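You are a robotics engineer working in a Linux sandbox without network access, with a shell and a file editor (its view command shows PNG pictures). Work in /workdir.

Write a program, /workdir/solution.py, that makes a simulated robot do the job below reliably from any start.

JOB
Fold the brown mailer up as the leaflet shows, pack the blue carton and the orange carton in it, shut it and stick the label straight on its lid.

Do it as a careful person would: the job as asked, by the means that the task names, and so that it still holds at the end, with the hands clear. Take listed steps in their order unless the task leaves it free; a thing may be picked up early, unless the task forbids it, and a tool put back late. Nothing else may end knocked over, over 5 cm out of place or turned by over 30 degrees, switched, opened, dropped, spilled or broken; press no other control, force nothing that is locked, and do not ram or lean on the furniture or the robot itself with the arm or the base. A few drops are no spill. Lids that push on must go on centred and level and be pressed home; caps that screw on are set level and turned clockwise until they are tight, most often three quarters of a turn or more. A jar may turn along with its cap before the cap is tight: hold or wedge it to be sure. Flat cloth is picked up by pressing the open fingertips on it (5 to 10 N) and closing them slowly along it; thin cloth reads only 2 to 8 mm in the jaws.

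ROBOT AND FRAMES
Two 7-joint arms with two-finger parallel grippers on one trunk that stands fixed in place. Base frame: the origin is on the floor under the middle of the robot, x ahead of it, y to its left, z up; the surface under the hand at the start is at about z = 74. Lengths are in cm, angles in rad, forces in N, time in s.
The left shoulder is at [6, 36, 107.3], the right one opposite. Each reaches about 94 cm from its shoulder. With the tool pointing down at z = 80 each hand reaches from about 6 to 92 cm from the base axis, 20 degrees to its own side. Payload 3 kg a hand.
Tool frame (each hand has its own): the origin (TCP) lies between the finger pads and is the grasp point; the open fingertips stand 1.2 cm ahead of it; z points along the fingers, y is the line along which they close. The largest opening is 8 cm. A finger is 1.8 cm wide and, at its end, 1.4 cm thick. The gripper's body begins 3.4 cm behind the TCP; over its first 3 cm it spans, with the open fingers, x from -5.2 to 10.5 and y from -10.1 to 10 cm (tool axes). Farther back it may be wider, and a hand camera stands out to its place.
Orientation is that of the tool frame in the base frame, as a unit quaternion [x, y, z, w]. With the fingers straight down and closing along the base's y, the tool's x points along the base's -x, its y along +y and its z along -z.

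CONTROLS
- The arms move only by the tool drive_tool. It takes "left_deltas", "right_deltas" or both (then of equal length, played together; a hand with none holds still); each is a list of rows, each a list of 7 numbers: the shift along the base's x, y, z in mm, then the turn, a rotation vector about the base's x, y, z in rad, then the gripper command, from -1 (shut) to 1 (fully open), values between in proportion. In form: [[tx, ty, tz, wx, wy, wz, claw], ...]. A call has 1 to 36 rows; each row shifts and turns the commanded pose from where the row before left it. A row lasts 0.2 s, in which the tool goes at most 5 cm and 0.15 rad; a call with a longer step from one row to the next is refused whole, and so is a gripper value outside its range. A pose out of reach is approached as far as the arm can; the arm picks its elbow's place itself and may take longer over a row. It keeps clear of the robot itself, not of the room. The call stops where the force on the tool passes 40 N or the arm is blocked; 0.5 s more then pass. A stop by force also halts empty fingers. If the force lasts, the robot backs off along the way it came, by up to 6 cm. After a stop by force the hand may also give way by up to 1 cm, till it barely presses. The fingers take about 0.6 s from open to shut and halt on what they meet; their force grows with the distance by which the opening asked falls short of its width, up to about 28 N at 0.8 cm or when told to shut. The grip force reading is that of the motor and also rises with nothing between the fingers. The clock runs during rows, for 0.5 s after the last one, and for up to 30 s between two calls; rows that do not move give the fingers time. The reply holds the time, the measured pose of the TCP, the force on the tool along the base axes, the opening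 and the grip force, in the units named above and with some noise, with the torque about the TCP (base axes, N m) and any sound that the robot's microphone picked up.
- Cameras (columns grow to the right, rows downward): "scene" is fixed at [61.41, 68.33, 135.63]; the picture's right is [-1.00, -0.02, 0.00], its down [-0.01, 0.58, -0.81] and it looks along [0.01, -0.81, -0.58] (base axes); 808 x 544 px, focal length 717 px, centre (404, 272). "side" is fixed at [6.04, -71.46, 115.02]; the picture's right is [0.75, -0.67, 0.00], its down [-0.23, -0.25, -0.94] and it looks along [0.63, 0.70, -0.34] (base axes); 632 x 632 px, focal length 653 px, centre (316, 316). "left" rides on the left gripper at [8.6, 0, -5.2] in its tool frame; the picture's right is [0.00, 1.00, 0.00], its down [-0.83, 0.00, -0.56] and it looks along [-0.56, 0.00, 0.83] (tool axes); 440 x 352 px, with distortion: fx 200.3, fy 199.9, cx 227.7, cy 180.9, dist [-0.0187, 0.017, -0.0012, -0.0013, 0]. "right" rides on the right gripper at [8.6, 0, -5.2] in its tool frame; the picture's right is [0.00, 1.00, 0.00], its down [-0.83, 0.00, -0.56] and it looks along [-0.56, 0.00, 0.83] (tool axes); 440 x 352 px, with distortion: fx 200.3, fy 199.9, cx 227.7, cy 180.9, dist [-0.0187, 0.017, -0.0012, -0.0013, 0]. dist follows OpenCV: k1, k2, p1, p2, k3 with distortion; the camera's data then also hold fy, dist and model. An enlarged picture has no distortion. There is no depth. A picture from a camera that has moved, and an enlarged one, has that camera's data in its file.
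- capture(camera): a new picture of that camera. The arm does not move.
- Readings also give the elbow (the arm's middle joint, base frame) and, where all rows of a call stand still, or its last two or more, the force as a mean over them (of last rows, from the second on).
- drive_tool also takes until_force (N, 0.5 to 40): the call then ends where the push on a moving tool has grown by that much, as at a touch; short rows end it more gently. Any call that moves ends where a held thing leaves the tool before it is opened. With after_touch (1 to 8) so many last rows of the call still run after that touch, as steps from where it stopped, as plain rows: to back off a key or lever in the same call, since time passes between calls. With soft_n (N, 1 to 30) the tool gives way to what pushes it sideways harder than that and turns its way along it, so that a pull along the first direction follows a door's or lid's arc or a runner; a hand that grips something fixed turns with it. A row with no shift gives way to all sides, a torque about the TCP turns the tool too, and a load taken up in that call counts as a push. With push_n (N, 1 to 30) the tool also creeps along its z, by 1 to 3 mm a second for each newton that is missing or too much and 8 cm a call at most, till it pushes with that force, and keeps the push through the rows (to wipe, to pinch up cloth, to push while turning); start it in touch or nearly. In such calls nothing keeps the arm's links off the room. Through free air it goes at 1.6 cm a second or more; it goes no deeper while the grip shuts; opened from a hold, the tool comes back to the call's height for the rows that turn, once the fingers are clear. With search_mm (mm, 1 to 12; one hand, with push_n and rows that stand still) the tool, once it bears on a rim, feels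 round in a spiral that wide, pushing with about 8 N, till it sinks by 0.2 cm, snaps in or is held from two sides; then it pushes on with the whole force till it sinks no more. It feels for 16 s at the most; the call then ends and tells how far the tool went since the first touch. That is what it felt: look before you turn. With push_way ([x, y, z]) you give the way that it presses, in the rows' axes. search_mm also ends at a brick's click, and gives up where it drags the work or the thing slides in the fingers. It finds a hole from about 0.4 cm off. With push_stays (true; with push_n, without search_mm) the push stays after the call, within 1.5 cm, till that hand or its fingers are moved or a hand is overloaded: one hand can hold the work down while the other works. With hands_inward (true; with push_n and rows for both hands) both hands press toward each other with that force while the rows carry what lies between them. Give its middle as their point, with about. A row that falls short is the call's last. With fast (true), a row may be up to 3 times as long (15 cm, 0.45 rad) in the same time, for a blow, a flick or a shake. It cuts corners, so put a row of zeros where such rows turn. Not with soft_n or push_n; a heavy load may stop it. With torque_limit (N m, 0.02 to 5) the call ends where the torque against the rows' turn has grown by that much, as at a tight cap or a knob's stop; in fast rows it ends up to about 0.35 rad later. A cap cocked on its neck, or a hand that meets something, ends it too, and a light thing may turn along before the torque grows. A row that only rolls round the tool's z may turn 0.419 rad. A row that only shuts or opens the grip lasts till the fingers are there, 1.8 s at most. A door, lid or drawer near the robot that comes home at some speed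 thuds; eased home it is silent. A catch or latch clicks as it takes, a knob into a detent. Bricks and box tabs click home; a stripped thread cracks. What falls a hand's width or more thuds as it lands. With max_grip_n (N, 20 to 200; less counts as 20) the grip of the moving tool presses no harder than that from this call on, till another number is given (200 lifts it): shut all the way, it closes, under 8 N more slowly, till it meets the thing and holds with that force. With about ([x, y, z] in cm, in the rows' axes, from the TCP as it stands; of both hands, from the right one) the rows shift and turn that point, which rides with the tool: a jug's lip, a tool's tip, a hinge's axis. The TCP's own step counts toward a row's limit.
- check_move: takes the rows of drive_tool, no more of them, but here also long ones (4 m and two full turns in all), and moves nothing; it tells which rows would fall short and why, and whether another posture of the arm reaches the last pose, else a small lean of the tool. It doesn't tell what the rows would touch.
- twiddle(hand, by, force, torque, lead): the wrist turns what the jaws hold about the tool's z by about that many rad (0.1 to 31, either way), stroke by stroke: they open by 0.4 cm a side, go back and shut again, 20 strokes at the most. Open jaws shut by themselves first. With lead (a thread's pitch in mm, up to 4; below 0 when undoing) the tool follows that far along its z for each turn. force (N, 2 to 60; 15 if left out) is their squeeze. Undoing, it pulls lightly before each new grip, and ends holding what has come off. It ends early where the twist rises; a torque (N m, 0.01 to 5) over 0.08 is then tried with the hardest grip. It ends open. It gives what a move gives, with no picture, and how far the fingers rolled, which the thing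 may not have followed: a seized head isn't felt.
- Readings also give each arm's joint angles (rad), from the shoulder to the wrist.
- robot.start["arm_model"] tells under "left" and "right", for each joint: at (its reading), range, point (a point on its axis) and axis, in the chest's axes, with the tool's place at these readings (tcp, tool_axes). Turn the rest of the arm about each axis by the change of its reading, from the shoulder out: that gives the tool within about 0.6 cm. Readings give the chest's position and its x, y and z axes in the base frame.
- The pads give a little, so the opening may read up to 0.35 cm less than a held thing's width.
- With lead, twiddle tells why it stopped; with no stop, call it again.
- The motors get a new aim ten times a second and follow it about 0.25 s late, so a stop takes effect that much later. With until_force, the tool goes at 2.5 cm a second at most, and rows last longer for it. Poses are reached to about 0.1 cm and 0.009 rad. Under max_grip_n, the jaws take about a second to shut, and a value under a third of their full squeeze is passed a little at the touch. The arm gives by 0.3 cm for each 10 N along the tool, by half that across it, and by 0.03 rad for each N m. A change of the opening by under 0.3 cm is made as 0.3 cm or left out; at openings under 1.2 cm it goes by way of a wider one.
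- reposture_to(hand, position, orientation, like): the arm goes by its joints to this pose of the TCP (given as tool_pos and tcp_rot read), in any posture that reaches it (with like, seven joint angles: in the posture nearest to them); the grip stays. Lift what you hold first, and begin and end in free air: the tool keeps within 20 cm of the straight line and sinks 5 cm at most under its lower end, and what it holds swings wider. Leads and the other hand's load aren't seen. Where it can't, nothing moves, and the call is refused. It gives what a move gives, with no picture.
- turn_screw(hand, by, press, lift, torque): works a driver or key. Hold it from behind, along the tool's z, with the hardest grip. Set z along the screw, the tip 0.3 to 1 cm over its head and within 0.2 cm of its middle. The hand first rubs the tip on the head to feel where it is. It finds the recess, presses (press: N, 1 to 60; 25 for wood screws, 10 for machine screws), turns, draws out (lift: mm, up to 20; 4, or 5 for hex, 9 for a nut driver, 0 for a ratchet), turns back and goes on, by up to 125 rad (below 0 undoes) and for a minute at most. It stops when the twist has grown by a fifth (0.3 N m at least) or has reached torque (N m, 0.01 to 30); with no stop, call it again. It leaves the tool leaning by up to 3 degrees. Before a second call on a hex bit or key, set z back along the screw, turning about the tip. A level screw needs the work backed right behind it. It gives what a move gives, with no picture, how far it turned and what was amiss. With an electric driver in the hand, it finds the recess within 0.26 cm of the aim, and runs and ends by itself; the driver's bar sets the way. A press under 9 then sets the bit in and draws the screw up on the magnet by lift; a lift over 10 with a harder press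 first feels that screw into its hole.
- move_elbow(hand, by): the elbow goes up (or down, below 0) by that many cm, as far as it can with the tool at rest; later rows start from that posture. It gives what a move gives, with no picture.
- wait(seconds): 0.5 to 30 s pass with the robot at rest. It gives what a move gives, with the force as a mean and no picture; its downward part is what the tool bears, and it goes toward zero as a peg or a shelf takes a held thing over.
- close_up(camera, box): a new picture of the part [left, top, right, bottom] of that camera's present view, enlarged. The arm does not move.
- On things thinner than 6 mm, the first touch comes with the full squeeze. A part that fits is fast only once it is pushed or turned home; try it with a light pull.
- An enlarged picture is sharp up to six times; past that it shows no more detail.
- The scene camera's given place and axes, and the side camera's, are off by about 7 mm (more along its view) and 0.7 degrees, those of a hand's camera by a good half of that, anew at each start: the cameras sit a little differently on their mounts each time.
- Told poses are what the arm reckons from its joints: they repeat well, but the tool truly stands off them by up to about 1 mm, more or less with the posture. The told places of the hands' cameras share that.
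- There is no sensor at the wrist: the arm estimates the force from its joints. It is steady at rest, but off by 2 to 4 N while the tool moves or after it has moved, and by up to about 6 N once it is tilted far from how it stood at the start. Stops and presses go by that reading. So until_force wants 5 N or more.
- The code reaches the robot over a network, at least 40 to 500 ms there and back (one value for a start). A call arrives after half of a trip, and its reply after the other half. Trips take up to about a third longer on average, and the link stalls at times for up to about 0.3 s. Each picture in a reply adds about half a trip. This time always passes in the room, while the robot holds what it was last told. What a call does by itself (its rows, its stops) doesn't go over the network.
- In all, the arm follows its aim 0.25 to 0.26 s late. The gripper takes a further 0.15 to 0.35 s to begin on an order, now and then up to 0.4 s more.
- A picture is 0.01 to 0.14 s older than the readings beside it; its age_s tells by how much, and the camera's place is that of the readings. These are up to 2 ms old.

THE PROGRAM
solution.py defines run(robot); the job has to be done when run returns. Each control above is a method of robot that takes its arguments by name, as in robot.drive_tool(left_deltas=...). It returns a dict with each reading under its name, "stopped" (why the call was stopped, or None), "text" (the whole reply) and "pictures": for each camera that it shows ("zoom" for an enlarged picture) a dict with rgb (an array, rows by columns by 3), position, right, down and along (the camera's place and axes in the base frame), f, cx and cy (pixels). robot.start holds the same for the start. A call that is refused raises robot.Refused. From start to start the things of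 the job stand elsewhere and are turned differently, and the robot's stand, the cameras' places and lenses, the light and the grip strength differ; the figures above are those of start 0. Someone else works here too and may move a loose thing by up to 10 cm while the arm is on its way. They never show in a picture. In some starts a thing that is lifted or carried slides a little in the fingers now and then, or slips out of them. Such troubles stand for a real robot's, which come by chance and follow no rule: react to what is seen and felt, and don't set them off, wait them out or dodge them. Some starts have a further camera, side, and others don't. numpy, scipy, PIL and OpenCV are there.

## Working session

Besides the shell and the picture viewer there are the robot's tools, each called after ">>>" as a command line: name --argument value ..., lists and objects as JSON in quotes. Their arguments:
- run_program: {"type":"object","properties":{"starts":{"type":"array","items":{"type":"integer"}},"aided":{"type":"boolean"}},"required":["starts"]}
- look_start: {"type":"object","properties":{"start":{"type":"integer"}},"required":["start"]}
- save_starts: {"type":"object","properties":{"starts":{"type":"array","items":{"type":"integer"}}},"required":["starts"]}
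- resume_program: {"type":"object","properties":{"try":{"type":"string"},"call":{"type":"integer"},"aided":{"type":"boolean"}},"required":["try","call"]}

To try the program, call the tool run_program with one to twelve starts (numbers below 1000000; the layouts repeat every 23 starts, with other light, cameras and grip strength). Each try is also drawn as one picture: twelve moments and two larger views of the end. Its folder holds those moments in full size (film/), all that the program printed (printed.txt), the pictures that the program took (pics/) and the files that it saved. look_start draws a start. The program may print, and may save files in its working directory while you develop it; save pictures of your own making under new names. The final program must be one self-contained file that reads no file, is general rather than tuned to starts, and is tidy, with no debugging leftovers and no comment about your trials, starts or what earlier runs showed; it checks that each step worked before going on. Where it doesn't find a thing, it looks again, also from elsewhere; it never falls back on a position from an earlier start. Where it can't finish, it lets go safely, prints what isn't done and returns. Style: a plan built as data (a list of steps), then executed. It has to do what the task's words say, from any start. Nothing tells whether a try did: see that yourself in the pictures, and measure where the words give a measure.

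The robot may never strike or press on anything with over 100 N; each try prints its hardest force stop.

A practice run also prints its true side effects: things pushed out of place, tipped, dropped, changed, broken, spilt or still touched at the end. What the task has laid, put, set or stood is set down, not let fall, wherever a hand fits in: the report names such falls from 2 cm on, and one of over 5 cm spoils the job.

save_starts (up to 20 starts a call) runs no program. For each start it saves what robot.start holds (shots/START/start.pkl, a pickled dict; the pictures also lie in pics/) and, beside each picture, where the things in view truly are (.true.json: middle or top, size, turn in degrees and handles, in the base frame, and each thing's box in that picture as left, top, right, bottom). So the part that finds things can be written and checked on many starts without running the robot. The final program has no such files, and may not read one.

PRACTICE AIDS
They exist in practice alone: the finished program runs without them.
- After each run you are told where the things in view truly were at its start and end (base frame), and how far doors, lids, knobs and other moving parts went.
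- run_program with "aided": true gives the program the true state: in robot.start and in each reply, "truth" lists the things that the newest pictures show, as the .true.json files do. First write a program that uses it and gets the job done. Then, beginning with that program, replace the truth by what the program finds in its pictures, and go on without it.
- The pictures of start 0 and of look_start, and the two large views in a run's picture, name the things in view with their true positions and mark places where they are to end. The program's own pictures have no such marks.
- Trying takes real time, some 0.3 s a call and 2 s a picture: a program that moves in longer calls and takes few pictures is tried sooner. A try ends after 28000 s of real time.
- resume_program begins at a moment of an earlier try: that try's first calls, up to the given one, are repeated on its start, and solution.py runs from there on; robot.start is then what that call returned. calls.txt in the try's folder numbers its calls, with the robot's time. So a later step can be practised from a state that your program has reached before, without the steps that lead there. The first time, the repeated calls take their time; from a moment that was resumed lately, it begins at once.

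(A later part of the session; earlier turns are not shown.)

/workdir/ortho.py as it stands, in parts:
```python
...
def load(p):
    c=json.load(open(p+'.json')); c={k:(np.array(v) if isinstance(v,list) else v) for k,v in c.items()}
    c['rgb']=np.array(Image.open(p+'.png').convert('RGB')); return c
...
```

```bash
cd /workdir && cat dry.py && cat mon.py && cat mk.sh && ls runs | tail -20 && ls runs/070_start3 && df -h . && free -g
```

```text
"""offline dry run: kinematics + clearances"""
import sys,pickle,glob
for f in sorted(glob.glob('src/p*.py')): exec(compile(open(f).read(),f,'exec'))
import arms as AR, geom
np.set_printoptions(precision=2,suppress=True,linewidth=200)
LAY=pickle.load(open('v/layouts.pkl','rb'))
EDGE=[44,39,43,44,39,44,49,43,49,44,49,44,44,44,49,39,39,49,54,39,44,49,44]
ENDS=[(-54,35),(-41,44),(-46,40),(-41,45),(-51,35),(-55,30),(-50,35),(-51,34),(-41,45),(-55,32),(-41,45),(-55,35),(-55,30),(-56,30),(-46,39),(-40,45),(-45,39),(-48,39),(-37,48),(-54,35),(-46,40),(-52,34),(-41,41)]
SHORT={'front':'fw','back':'bw','lid':'l','tuck':'tf'}
for sd in HANDS:
    for k,v in {'front ear':'fe','back ear':'be','outer':'ow','top':'wt','inner':'iw','wing':'lw'}.items(): SHORT[f'{sd} {k}']=sd[0]+v
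class Fake:
    class Refused(Exception): pass
    def __init__(s,n):
        S=pickle.load(open(f'shots/{n}/start.pkl','rb')); s.t=0; s.log=[]; s.step=''; s.tag=''
        s.p={h:Pose(vec(*S[h+'_tool_pos']),Rotation.from_quat(S[h+'_tcp_rot']),8) for h in HANDS}; s.q={h:vec(*S[h+'_joint angles']) for h in HANDS}; s.start=s.read()
    def read(s):
        r=dict(stopped=None,text='',t=s.t)
        for h in HANDS: r.update({h+'_tool_pos':s.p[h].at,h+'_tcp_rot':s.p[h].rot.as_quat(),h+'_grip_width':s.p[h].gap,h+'_joint angles':s.q[h]})
        return r
    def drive_tool(s,**kw):
        rows={h:kw[h+'_deltas'] for h in HANDS if h+'_deltas' in kw}
        f=sys._getframe()
        while f.f_back and not(f.f_code.co_filename.endswith('p8.py') and f.f_code.co_name!='move'): f=f.f_back
        for i in range(len(next(iter(rows.values())))):
            err={}
            for h in rows:
                r=vec(*rows[h][i]); assert np.linalg.norm(r[:3])<=50 and np.linalg.norm(r[3:6])<=.15,r
                s.p[h]=Pose(s.p[h].at+r[:3]/10,Rotation.from_rotvec(r[3:6])*s.p[h].rot,r[6]*4+4); s.q[h],err[h]=AR.KN[h].ik(s.p[h].at,s.p[h].rot,s.q[h],n=12)
            s.t+=.2; s.log.append(dict(step=s.step,line=f.f_lineno,p=dict(s.p),q=dict(s.q),err=err,box=dict(s.job.box or {}),pre=s.pre))
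        s.t+=.8; return s.read()
    def wait(s,seconds): s.t+=seconds; return s.read()
    def reposture_to(s,hand,position,orientation,like): s.q[hand],e=AR.KN[hand].ik(s.p[hand].at,s.p[hand].rot,like); s.t+=3; return s.read()
def st(t,z=74): return dict(x=t['centre'][0],y=t['centre'][1],z=z,yaw=t['yaw'])
class Dry(Job):
    def survey(s):
        n=s.n; T=LAY[n]; s.box=st(T['brown mailer']); s.cartons={c:st(T[c+' carton']) for c in CARTON_SLOTS}; s.label=st(T['label'],81.5); s.edge=EDGE[n]
        s.table=(GRID[...,0]>s.edge)&(GRID[...,1]>ENDS[n][0])&(GRID[...,1]<ENDS[n][1])
        S=pickle.load(open(f'shots/{n}/start.pkl','rb')); v=[View(c,p) for c,p in S['pictures'].items()]
        near=footprint(mailer_solids(s.box)+[block(*CARTON)(c)[0] for c in s.cartons.values()])
        s.leaf=ndimage.binary_opening(s.table&(from_above(v,'table',74)==0)&(room_left(near)>2)&(GRID[...,0]>s.edge+36)&(from_above(v[:1],'white',74)>0),iterations=1)
        s.obstacles=s.leaf|footprint(block(*LABEL,0)(s.label)+feeder_top(s.label))
        s.site,s.bench=choose_sites(s.box,s.edge,s.obstacles,s.cartons.values())
        if s.force: s.site.update(y=s.force[1]); s.bench.update(x=s.force[0],y=s.force[1])
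        s.keep_out=carton_keep_out(s.box,s.site,s.bench); s.packed=set(); s.stuck=False
    def look(s): s.go_home()
    def capture(s,c): return None
    def is_packed(s,c): return c in s.packed
    def pack(s,c): Job.pack(s,c); s.packed.add(c)
    def label_is_on(s): return s.stuck
    def stick_label(s): Job.stick_label(s); s.stuck=True
    def check_carton_held(s): pass
    def confirm(s,h): pass
    def lean_lid_back(s,h): Job.lean_lid_back(s,h); s.box['lid']=-6
    def shut_lid(s): s.box['lid']=-2; Job.shut_lid(s)
def dry(n,force=None,upto=99):
    r=Fake(n); j=r.job=Dry(r); j.n=n; j.force=force
    G=globals(); G['find_carton']=lambda v,c,z,w:j.cartons[c]; G['find_label']=lambda *a:j.label; G['fit_label']=lambda v,f,s,sp:(s,1)
    pose=j.arms.pose; j.arms.pose=lambda h:(lambda p:p.opened(.3) if p.gap<.01 else p)(pose(h))
    def feel(h,goal,speed=1.5): j.arms.move({h:[goal.shifted(z=1.5 if r.step.startswith(('slide','fold the back')) and goal.gap==0 else .7)]},speed)
    j.arms.feel=feel; count={}
    for s in make_plan(j)[:upto]:
        r.step=s.title
        for k in range(s.tries):
            if s.done(): break
            r.pre=dict(j.box or {}); count[s.title]=k+1
            try: s.action()
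            except Trouble as e: print('   TROUBLE',s.title,e); return r,j,count
            j.look()
    return r,j,count
def kin_report(r):
    out={}
    for e in r.log:
        k=(e['step'][:22],e['line'])
        for h,x in e['err'].items():
            m=AR.KN[h].margin(e['q'][h])
            if x>.3 or m.min()<.03: out[k+(h[0],'reach')]=max(out.get(k+(h[0],'reach'),(0,)),(round(x,1),f'q{m.argmin()+1}'))
    for e in r.log[::3]:
        d=AR.armarm(e['q']['left'],e['q']['right'])[0]; k=(e['step'][:22],e['line'],'arms')
        if d[0]<2: out[k]=min(out.get(k,(9,)),d)
    return out
if __name__=='__main__':
    for n in map(int,sys.argv[1:]):
        r,j,c=dry(n); print(n,f"site {j.site['x']:.0f},{j.site['y']} bench {j.bench['x']:.0f} t={r.t:.0f}",{k.split()[0]+k.split()[2][0]:v for k,v in c.items() if k.startswith(('move','slide'))},'blocked',((swept(EDGE_SWEEP,j.site)|swept(BENCH_SWEEP,j.site,j.bench))&j.obstacles).sum())
        for k,v in kin_report(r).items(): print('    ',k,v)
import sys,glob
from PIL import Image,ImageDraw
# mon.py run [from] [to] [cols] [width] [filter]
d=sorted(glob.glob(f'runs/{int(sys.argv[1]):03d}_*'))[0]
a=[int(x) for x in sys.argv[2:6]]+[0,9999,4,420][len(sys.argv[2:6]):]
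flt=sys.argv[6] if len(sys.argv)>6 else ''
fs=[f for f in sorted(glob.glob(d+'/pics/*.png'),key=lambda f:int(f.split('/')[-1].split('_')[0])) if max(1,a[0])<=int(f.split('/')[-1].split('_')[0])<=a[1] and flt in f]
W=a[3]; ims=[]
for f in fs:
    im=Image.open(f).convert('RGB'); im=im.resize((W,int(W*im.height/im.width)),Image.LANCZOS); ImageDraw.Draw(im).text((3,3),f.split('/')[-1][:-4],fill=(255,0,255)); ims.append(im)
H=max(i.height for i in ims); C=a[2]
M=Image.new('RGB',(W*min(C,len(ims)),H*((len(ims)+C-1)//C)))
for i,im in enumerate(ims): M.paste(im,((i%C)*W,(i//C)*H))
M.save('v/a.png'); print(M.size,len(ims))
#!/bin/bash
cd /workdir; cat lib.py ch.py ex.py "$@" > solution.py; python3 -m py_compile solution.py
054_start2
055_start2
056_start2
057_start2
058_start2
059_start2
060_start2
061_start2
062_start2
063_start2
064_start2
065_start2
066_start2
067_start2
068_start2
069_start2
070_start10
070_start18
070_start19
070_start3
calls.txt
film
film.png
pics
printed.txt
solution.py
views.pkl
Filesystem      Size  Used Avail Use% Mounted on
/dev/vda        252G  2.1G   80G   3% /
               total        used        free      shared  buff/cache   available
Mem:               3           0           3           0           0           3
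Swap:              0           0           0
```

```bash
cd /workdir && cat lib.py && cat ex.py && cat t16.py && cat lay.py
```

```text
import numpy as np, time, pickle, math
from scipy.spatial.transform import Rotation as Ro, Slerp
np.set_printoptions(precision=2, suppress=True, linewidth=200)
A=lambda *v: np.array(v,float)
def unit(v): v=np.asarray(v,float); return v/np.linalg.norm(v)
def frame(z,y):
    z=unit(z); y=np.asarray(y,float); y=unit(y-z*(y@z)); return Ro.from_matrix(np.column_stack([np.cross(y,z),y,z]))
def framex(z,x):
    z=unit(z); x=np.asarray(x,float); x=unit(x-z*(x@z)); return Ro.from_matrix(np.column_stack([x,np.cross(z,x),z]))
DOWN=Ro.from_quat([0,1,0,0])
rad=np.radians
def Rz(d): return Ro.from_rotvec([0,0,rad(d)])
def Rx(d): return Ro.from_rotvec([rad(d),0,0])
def Ry(d): return Ro.from_rotvec([0,rad(d),0])
def pack(yaw,lx=0,ly=0):
    """hand turned by yaw, its wrist leaning toward base (lx,ly) by that many degrees"""
    return Ro.from_rotvec(rad(A(-ly,lx,0)))*Rz(yaw)*DOWN
def unpack(h,R,c=None):
    up=-R.apply([0,0,1]); t=math.degrees(math.atan2(math.hypot(up[0],up[1]),up[2])); l=up[:2]/max(1e-12,math.hypot(up[0],up[1]))*t
    x=-(Ro.from_rotvec(rad(A(l[1],-l[0],0)))*R).apply([1,0,0]); c=(-65 if h=='left' else 65) if c is None else c
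    return A((math.degrees(math.atan2(x[1],x[0]))-c+180)%360+c-180,*l)
class Bot:
    strict=True
    def __init__(s,robot):
        s.r=robot; s.last=robot.start; s.truth={}; s.note(robot.start)
        s.cmd={h:s.pose(h) for h in('left','right')}
        s.g={h:s.last[h+'_grip_width'] for h in('left','right')}
        s.yaw={h:(math.degrees(s.last[h+'_joint angles'][6])-30)*(1 if h=='left' else -1) for h in s.g}
        s.n=0; s.cams=dict(robot.start['pictures'])
    def note(s,r):
        if 'left_tool_pos' in r: s.last=r
        for l in r.get('text','').split('\n'):
            if any(w in l for w in('sound','click','thud','heard','crack')): print('   SOUND',l,[k for k in r if not k.startswith(('left','right','chest'))])
        for t in r.get('truth',[]) or []: s.truth[t['name'].replace('brown mailer ','')]=dict(t,t=s.last['t'])
        return r
    def pose(s,h): return np.array(s.last[h+'_tool_pos']),Ro.from_quat(s.last[h+'_tcp_rot'])
    def F(s,h): return np.array(s.last.get(h+'_mean force',s.last[h+'_ft_force']))
    def sync(s,h): s.cmd[h]=s.pose(h)
    def go(s,left=None,right=None,v=20,w=.7,hold=0,quiet=False,**kw):
        ways={h:(x if isinstance(x,list) else [x]) for h,x in(('left',left),('right',right)) if x is not None}
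        m=max(len(x) for x in ways.values())
        for h in ways:
            p,R=s.cmd[h]; g=s.g[h]; L=[(p,R,g)]
            for e in ways[h]:
                e=tuple(e)+(None,)*(3-len(e))
                p=p if e[0] is None else np.array(e[0],float); R=R if e[1] is None else e[1]; g=g if e[2] is None else e[2]
                L.append((p,R,g))
            ways[h]=L+[L[-1]]*(m+1-len(L))
        path={h:[ways[h][0]] for h in ways}
        for i in range(m):
            seg={h:(ways[h][i],ways[h][i+1],unpack(h,ways[h][i][1],s.yaw[h]),unpack(h,ways[h][i+1][1],s.yaw[h] if (ways[h][i+1][1]*ways[h][i][1].inv()).magnitude()<.8 else None)) for h in ways}
            for h in seg: s.yaw[h]=seg[h][3][0]
            n=max(max(1,math.ceil(max(np.linalg.norm(b[0]-a[0])/(v*.2),rad(max(np.linalg.norm(tb-ta),np.degrees((b[1]*a[1].inv()).magnitude())))/(w*.2))-1e-6)) for a,b,ta,tb in seg.values())
            for h,(a,b,ta,tb) in seg.items():
                for k in range(1,n+1): path[h].append((a[0]+(b[0]-a[0])*k/n,pack(*(ta+(tb-ta)*k/n)),b[2]))
        for h in path: path[h]+=[path[h][-1]]*hold
        N=len(path[h])-1
        i=-36
        while i+36<N:
            i+=36; rows={}
            for h in path:
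                P=path[h][i:i+37]
                rows[h+'_deltas']=[[*map(float,(b[0]-a[0])*10),*map(float,(b[1]*a[1].inv()).as_rotvec()),float(np.clip(b[2]/4-1,-1,1))] for a,b in zip(P,P[1:])]
                s.cmd[h]=P[-1][:2]; s.g[h]=P[-1][2]
            r=s.note(s.r.drive_tool(**rows,**kw)); s.n+=1
            short=[l for l in r['text'].split('\n') if 'out of reach' in l]
            if r['stopped'] and 'left the tool' in r['stopped']:
                k=int(r['stopped'].split('row ')[1].split()[0]); i+=max(0,k-2); print('   (left the tool)')
                for h in ways: s.sync(h); path[h][i]=s.cmd[h]+(path[h][i][2],)
                i-=36; continue
            if r['stopped'] or short:
                if short or not quiet: print('  STOP',r['t'],r['stopped'],short)
                for h in ways: s.sync(h)
                if short or (not quiet and s.strict):
                    s.rep('abort'); print(s.last['left_joint angles'],s.last['right_joint angles']); s.cap('side'); s.cap('scene'); raise SystemExit
                break
        return r
    def one(s,h,way,**kw): return s.go(**{h:way},**kw)
    def wait(s,t=.5): s.n+=1; return s.note(s.r.wait(seconds=t))
    def cap(s,c): s.n+=1; return s.note(s.r.capture(camera=c))['pictures'][c]
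    def zoom(s,c,box): s.n+=1; return s.note(s.r.close_up(camera=c,box=[int(x) for x in box]))['pictures']['zoom']
    def zoom_at(s,c,P,half):
        if c not in s.cams: s.cams[c]=s.cap(c)
        cam=s.cams[c]
        d=np.array(P)-cam['position']; z=d@cam['along']
        u=cam['cx']+cam['f']*(d@cam['right'])/z; v=cam['cy']+cam['f']*(d@cam['down'])/z; k=cam['f']*half/z
        H,W=cam['rgb'].shape[:2]; ky=k*H/W
        return s.zoom(c,[max(0,u-k),max(0,v-ky),min(W,u+k),min(H,v+ky)])
    def st(s,tag='',hands=('left','right')):
        print(f"#{s.n} t={s.last['t']} {tag}",*[f"{h[0].upper()} p{s.pose(h)[0]} e{s.pose(h)[0]-s.cmd[h][0]} F{s.F(h)} w{s.last[h+'_grip_width']}" for h in hands])
    def tr(s,tag=''):
        m=s.truth.get('brown mailer',{})
        ab=lambda n:''.join(w[0] for w in n.split())
        print('    T',tag,m.get('centre'),m.get('yaw'),m.get('tilt'),' '.join(f"{ab(n)}={t['now']:.0f}{'' if t['t']==s.last['t'] else '?'}" for n,t in sorted(s.truth.items()) if 'now' in t))
class Box:
    def __init__(s,c,yaw): s.c=A(c[0],c[1],74.0); s.yaw=yaw; s.R=Rz(yaw)
    def P(s,*p): return s.c+s.R.apply(np.array(p[0] if len(p)==1 else p,float))
    def V(s,*p): return s.R.apply(np.array(p[0] if len(p)==1 else p,float))
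def truebox(b):
    m=b.truth['brown mailer']; return Box(m['centre'],m['yaw'])
def at(P,R,tool): return np.array(P)-R.apply(np.array(tool,float))
def chk(b,**ways):
    kw={}
    for h,way in ways.items():
        p,R=b.cmd[h]; rows=[]
        for e in way:
            q,Q=e[:2]; rows.append([*map(float,(np.array(q)-p)*10),*map(float,(Q*R.inv()).as_rotvec()),1]); p,R=np.array(q),Q
        kw[h+'_deltas']=rows
    b.n+=1
    return b.r.check_move(**kw)['text']
def pincer(a,d,r,phimax=27):
    """fold plane (u inward, z up); returns TCP(u,z), lean, opening"""
    s,c=math.sin(rad(a)),math.cos(rad(a))
    n=A(-s,-c)
    K=A(-r*c,.15+r*s)+.15*n
    T=A(d,.3)
    for i in range(6):
        rel=K-T; D=np.linalg.norm(rel)
        phi=min(rad(phimax),math.atan2(rel[1],-rel[0])-math.asin(min(1,1.8/D)))
        eh=A(math.sin(phi),math.cos(phi)); ew=A(-math.cos(phi),math.sin(phi))
        T=A(d,.3+1.35*max(0,math.sin(phi)))
    W=max((.15-(T+h*eh-A(0,.15))@n)/(ew@n) for h in(0,1.8)) if ew@n>.3 else (K-T)@ew
    return T+ew*W/2+eh*1.2,np.degrees(phi),W
class Ex(Bot):
    """experiment helper: poses in the mailer frame"""
    def fix(s): s.B=truebox(s); return s.B
    def W(s,q): return (None if q[0] is None else s.B.P(q[0]),None if q[1] is None else s.B.R*q[1],q[2])
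    def m(s,L=None,R=None,**kw):
        cv=lambda x: None if x is None else [s.W(q) for q in (x if isinstance(x,list) else [x])]
        return s.go(left=cv(L),right=cv(R),**kw)
    def here(s,h):
        p,R=s.cmd[h]; return s.B.R.inv().apply(p-s.B.c),s.B.R.inv()*R,s.g[h]
    def loc(s,h): return s.B.R.inv().apply(s.pose(h)[0]-s.B.c)
    def Fm(s,h): return s.B.R.inv().apply(s.F(h)).round(1)
    def a(s,n):
        for k,t in s.truth.items():
            if 'now' in t and ''.join(w[0] for w in k.split())==n: return t['now']
    def rep(s,tag,names=None):
        m=s.truth['brown mailer']; d=s.B.R.inv().apply(A(*m['centre'])-s.B.c)
        ab=lambda n:''.join(w[0] for w in n.split())
        an=' '.join(f"{ab(n)}={t['now']:.0f}{'' if t['t']==s.last['t'] else '?'}" for n,t in sorted(s.truth.items()) if 'now' in t and (abs(t['now'])>1.5 if names is None else ab(n) in names.split()))
        print(f"#{s.n} {tag} | {an} | L{s.Fm('left')} R{s.Fm('right')} d={d[0]:.2f},{d[1]:.2f},{(m['yaw']-s.B.yaw+180)%360-180:.1f} tilt={m.get('tilt')}{'' if m['t']==s.last['t'] else '?'}")
    def see(s,c='side',P=(0,0,4),half=16): return s.zoom_at(c,s.B.P(*P),half)
    def press(s,h,n=15,way=(0,0,-1),rows=6):
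        r=s.note(s.r.drive_tool(**{h+'_deltas':[[0,0,0,0,0,0,s.g[h]/4-1]]*rows},push_n=n,push_way=list(way),push_stays=True)); s.n+=1; s.sync(h); return r
    def off(s,h,*d):
        s.m(**{h[0].upper():shift(s.here(h),*(d or (0,0,2.5)))},v=10,hold=1); s.sync(h)
    def land(s,h,H,n=16,frm=.6):
        k=h[0].upper(); s.m(**{k:shift(H,0,0,frm)},v=8); r=s.m(**{k:shift(H,0,0,-.6)},v=1,until_force=6,quiet=True); z=s.loc(h)[2]-H[0][2]
        r=s.press(h,n,rows=5); print(f'   land dz={z:.2f}',s.Fm(h),r['stopped']); return r
    def up(s,h,z): p,R,W=s.here(h); return A(p[0],p[1],z),R,W
    def post(s,h,q):
        p,R,W=s.W(q); k=1 if h=='right' else -1; az=math.atan2(p[1]+36*k,p[0]-6); yaw=unpack(h,R)[0]
        like=[k*az,.2,0,1.95,0,1.0,k*(az-rad(yaw))]; t=s.last['t']
        r=s.note(s.r.reposture_to(hand=h,position=list(map(float,p)),orientation=list(map(float,R.as_quat())),like=like)); s.n+=1; s.sync(h); s.yaw[h]=yaw
        print(f"   post {r['t']-t:.1f}s",A(*like),A(*r[h+'_joint angles']),r[h+'_elbow'],r['stopped'])
for f in('p1','p2','p3','p4'): exec(open(f'src/{f}.py').read())
import pickle,time,sys
from PIL import Image
np.set_printoptions(precision=2,suppress=True,linewidth=200)
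LAY=pickle.load(open('v/layouts.pkl','rb'))
def err(s,t,per=360): return vec(s['x']-t['centre'][0],s['y']-t['centre'][1],wrap(s['yaw']-t['yaw'],per)).round(1)
def tr(f):
    try: return f()
    except Trouble as e: return 'X'
for n in range(23):
    S=pickle.load(open(f'shots/{n}/start.pkl','rb')); T=LAY[n]; t=time.time()
    views=[View(c,p) for c,p in S['pictures'].items() if c!='side']
    if n in(3,10,18,19): V,_=pickle.load(open(f'runs/070_start{n}/views.pkl','rb')); views=[views[0]]+[View(h,V[k][h]) for k in '012' for h in HANDS]
    top,edge=find_table(views,74); ys=GRID[top][:,1]; top&=~ndimage.binary_dilation(footprint(mailer_solids(find_blank(views,74))),iterations=3)
    print(n,edge,ys.min(),ys.max(),tr(lambda:err(find_blank(views,74),T['brown mailer'])),*[tr(lambda:err(find_carton(views,c,74,top),T[c+' carton'],180)) for c in('blue','orange')],tr(lambda:err(find_label(views,74,top),T['label'])),f'{time.time()-t:.1f}s')
import json,glob,numpy as np,cv2
from ortho import *
ims=[]
for n in range(23):
    c=load(f'shots/{n}/pics/000_scene')
    im,ok=ortho(c,np.array([0,0,74.]),np.array([0,-1,0.]),np.array([1,0,0.]),(-60,60),(30,115),2.7)
    im[~ok]=0
    im=np.ascontiguousarray(im)
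    for x in range(40,115,10): cv2.line(im,(0,int((115-x)*2.7)),(6,int((115-x)*2.7)),(255,255,0),1); cv2.putText(im,str(x),(7,int((115-x)*2.7)+3),0,.3,(255,255,0),1)
    cv2.line(im,(162,0),(162,229),(255,0,0),1)
    cv2.putText(im,str(n),(290,15),0,.5,(255,0,255),2); ims.append(im)
ims+= [ims[0]*0]*2
M=np.vstack([np.hstack(ims[i:i+5]) for i in range(0,25,5)])
Image.fromarray(M).save('v/b.png')
```

```bash
cd /workdir && python3 -c "
import pickle
V,T=pickle.load(open('runs/070_start3/views.pkl','rb'))
for k,t in T.items(): print(k,t)
print(V['0']['left'].keys())
"; cat runs/069_start2/printed.txt | tail -30; cat runs/069_start2/calls.txt | tail -5; cat runs/070_start3/calls.txt; cat e27.py
```

```text
brown mailer {'name': 'brown mailer', 'centre': [64.2, 0.5, 74.1], 'size': [17.6, 10.8, 0.3], 'yaw': 61.0, 'tilt': 0, 'foot_top_z': [74.0, 74.3], 't': 8.8}
blue carton {'name': 'blue carton', 'centre': [71.0, -18.9, 75.1], 'size': [4.6, 6.8, 2.2], 'yaw': -33.0, 'tilt': 0, 'foot_top_z': [74.0, 76.2], 't': 8.8}
inside {'name': 'brown mailer inside', 'top': [63.8, 0.7, 74.3], 'size': [13.2, 8.1], 'yaw': 61.0, 't': 8.8}
orange carton {'name': 'orange carton', 'centre': [74.5, -32.8, 75.1], 'size': [4.6, 6.8, 2.2], 'yaw': 35.0, 'tilt': 0, 'foot_top_z': [74.0, 76.2], 't': 8.8}
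label {'name': 'label', 'centre': [79.2, 35.7, 81.5], 'size': [5.0, 7.5, 0.0], 'yaw': -124.0, 'tilt': 0, 'foot_top_z': [81.5, 81.6], 't': 8.8}
right lid wing {'name': 'brown mailer right lid wing', 'centre': [54.8, 16.7, 74.1], 'handles': [[54.7, 18.8, 74.1]], 'moves': 'turns', 'axis': [0.87, -0.49, 0.0], 'pivot': [54.1, 14.9, 74.1], 'now': 0.0, 'shut_open': [90.0, 0.0], 't': 8.8}
tuck flap {'name': 'brown mailer tuck flap', 'centre': [43.7, 12.0, 74.1], 'handles': [[42.4, 12.7, 74.1]], 'moves': 'turns', 'axis': [0.49, 0.87, 0.0], 'pivot': [45.7, 10.8, 74.1], 'now': -0.0, 'shut_open': [90.0, 0.0], 't': 1.5}
lid {'name': 'brown mailer lid', 'centre': [50.2, 8.3, 74.1], 'moves': 'turns', 'axis': [0.49, 0.87, 0.0], 'pivot': [54.8, 5.7, 74.1], 'now': -0.0, 'shut_open': [90.0, 0.0], 't': 1.5}
right back ear {'name': 'brown mailer right back ear', 'centre': [62.5, 13.8, 74.1], 'handles': [[63.8, 15.3, 74.1]], 'moves': 'turns', 'axis': [0.87, -0.49, 0.0], 'pivot': [61.2, 11.9, 74.1], 'now': 0.0, 'shut_open': [90.0, 0.0], 't': 8.8}
left inner wall {'name': 'brown mailer left inner wall', 'centre': [55.7, -14.7, 74.1], 'handles': [[54.8, -16.3, 74.1]], 'moves': 'turns', 'axis': [-0.87, 0.49, 0.0], 'pivot': [56.9, -12.4, 74.1], 'now': 0.0, 'shut_open': [90.0, 0.0], 't': 8.8}
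back wall {'name': 'brown mailer back wall', 'centre': [57.1, 4.4, 74.1], 'moves': 'turns', 'axis': [0.49, 0.87, 0.0], 'pivot': [59.4, 3.1, 74.1], 'now': -0.0, 'shut_open': [90.0, 0.0], 't': 1.5}
left wall top {'name': 'brown mailer left wall top', 'centre': [57.1, -12.1, 74.1], 'moves': 'turns', 'axis': [-0.87, 0.49, 0.0], 'pivot': [57.3, -11.8, 74.1], 'now': 0.0, 'shut_open': [90.0, 0.0], 't': 8.8}
left front ear {'name': 'brown mailer left front ear', 'centre': [65.8, -12.8, 74.1], 'handles': [[64.5, -14.2, 74.1]], 'moves': 'turns', 'axis': [-0.87, 0.49, 0.0], 'pivot': [67.1, -10.9, 74.1], 'now': -0.0, 'shut_open': [90.0, 0.0], 't': 8.8}
left outer wall {'name': 'brown mailer left outer wall', 'centre': [58.5, -9.5, 74.1], 'moves': 'turns', 'axis': [-0.87, 0.49, 0.0], 'pivot': [59.8, -7.2, 74.1], 'now': -0.0, 'shut_open': [90.0, 0.0], 't': 8.8}
left lid wing {'name': 'brown mailer left lid wing', 'centre': [45.5, -0.1, 74.1], 'handles': [[43.6, -1.0, 74.1]], 'moves': 'turns', 'axis': [-0.87, 0.49, 0.0], 'pivot': [46.6, 1.5, 74.1], 'now': 0.0, 'shut_open': [90.0, 0.0], 't': 1.5}
right outer wall {'name': 'brown mailer right outer wall', 'centre': [69.8, 10.5, 74.1], 'moves': 'turns', 'axis': [0.87, -0.49, 0.0], 'pivot': [68.5, 8.2, 74.1], 'now': -0.0, 'shut_open': [90.0, 0.0], 't': 8.8}
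left back ear {'name': 'brown mailer left back ear', 'centre': [52.0, -5.1, 74.1], 'handles': [[51.4, -6.9, 74.1]], 'moves': 'turns', 'axis': [-0.87, 0.49, 0.0], 'pivot': [52.9, -2.9, 74.1], 'now': 0.0, 'shut_open': [90.0, 0.0], 't': 8.8}
right inner wall {'name': 'brown mailer right inner wall', 'centre': [72.7, 15.7, 74.1], 'handles': [[73.5, 17.3, 74.1]], 'moves': 'turns', 'axis': [0.87, -0.49, 0.0], 'pivot': [71.4, 13.4, 74.1], 'now': 0.0, 'shut_open': [90.0, 0.0], 't': 8.8}
right wall top {'name': 'brown mailer right wall top', 'centre': [71.2, 13.2, 74.1], 'moves': 'turns', 'axis': [0.87, -0.49, 0.0], 'pivot': [71.1, 12.8, 74.1], 'now': 0.0, 'shut_open': [90.0, 0.0], 't': 8.8}
front wall {'name': 'brown mailer front wall', 'centre': [71.2, -3.4, 74.1], 'moves': 'turns', 'axis': [-0.49, -0.87, 0.0], 'pivot': [68.9, -2.1, 74.1], 'now': 0.0, 'shut_open': [90.0, 0.0], 't': 8.8}
dict_keys(['position', 'right', 'down', 'along', 'f', 'cx', 'cy', 'fy', 'dist', 'model', 'age_s', 'rgb'])
[1.791, 0.766, -1.035, 2.215, 0.867, 0.112, -1.391]
over (array([3.08, 1.35, 9.3 ]), 0.0, 55, [80.2, 86.4], True) [0.3 1.4 2.2] [-0.4 -0.2  1.4] 90.1
.15 (array([3.07, 1.55, 8.2 ]), 0.0, 43, [79.6, 84.8], True) [0.7 1.3 2.8] [-0.7  0.1  0.9] 90.1
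.6 (array([3.08, 1.15, 7.2 ]), 0.0, 23, [79.6, 82.9], True) [0.6 1.2 2.8] [-1.1 -0.1  0.9] 90.1
1 (array([3.09, 0.55, 6.3 ]), 0.0, 3, [79.3, 81.3], True) [0.2 3.  5.3] [-0.5 -0.   0.9] 91.4
pressed (array([3.09, 0.45, 6.3 ]), 0.0, 3, [79.3, 81.3], True) [0.3 2.1 5.2] [-2.7  0.3  3.7] 91.5
open (array([3.09, 0.45, 6.3 ]), 0.0, 3, [79.3, 81.3], True) [0.8 1.1 1.9] [-3.1  0.8  3.7] 91.5
back 1 (array([3.1 , 0.15, 6.  ]), 0.0, 3, [79.3, 80.7], True) [-0.4  2.5  2.3] [-2.6  0.8  3.8] 91.5
back 2 (array([ 3.1 , -0.05,  5.4 ]), 0.0, 3, [79.2, 79.6], True) [-1.5  0.9  3.1] [-3.2  0.8  3.9] 91.5
back 3.5 (array([ 3.1 , -0.05,  5.4 ]), 0.0, 3, [79.2, 79.6], True) [-0.9  1.2  1.6] [-3.3  0.9  3.8] 91.5
free (array([ 3.1 , -0.05,  5.4 ]), 0.0, 3, [79.2, 79.6], True) [-0.8  2.4  3. ] [-2.7  0.8  1.2] 91.5
[1.97, 0.759, -0.963, 2.402, 1.021, -0.026, -1.367]
271 599.0 s close_up
272 600.8 s drive_tool
273 602.3 s drive_tool
274 604.4 s drive_tool
275 604.8 s close_up
1 1.5 s drive_tool
2 1.8 s capture
3 2.2 s capture
4 5.5 s drive_tool
5 5.8 s capture
6 6.2 s capture
7 8.8 s drive_tool
8 9.1 s capture
9 9.5 s capture
def run(robot):
    b=Ex(robot); B=b.fix(); c=B.P(0,6,0); cy=float(np.clip(c[1],-20,8)); V={'0':{h:robot.start['pictures'][h] for h in('left','right')}}
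    def snap(k): V[k]={h:b.cap(h) for h in('left','right')}; print(k,b.last['t'],b.last['left_joint angles'],b.last['right_joint angles'])
    b.go(left=(A(49,cy+24,109),pack(0),8),right=(A(49,cy-24,109),pack(0),8),v=22); snap('1')
    b.go(left=(A(62,cy+20,106),pack(-90,0,-12),8),right=(A(62,cy-20,106),pack(90,0,12),8),v=22); snap('2')
    b.go(left=(A(62,cy+17,96),pack(-150,0,0),8),right=(A(62,cy-17,96),pack(150,0,0),8),v=22); snap('3')
    pickle.dump((V,b.truth),open('views.pkl','wb'))
```

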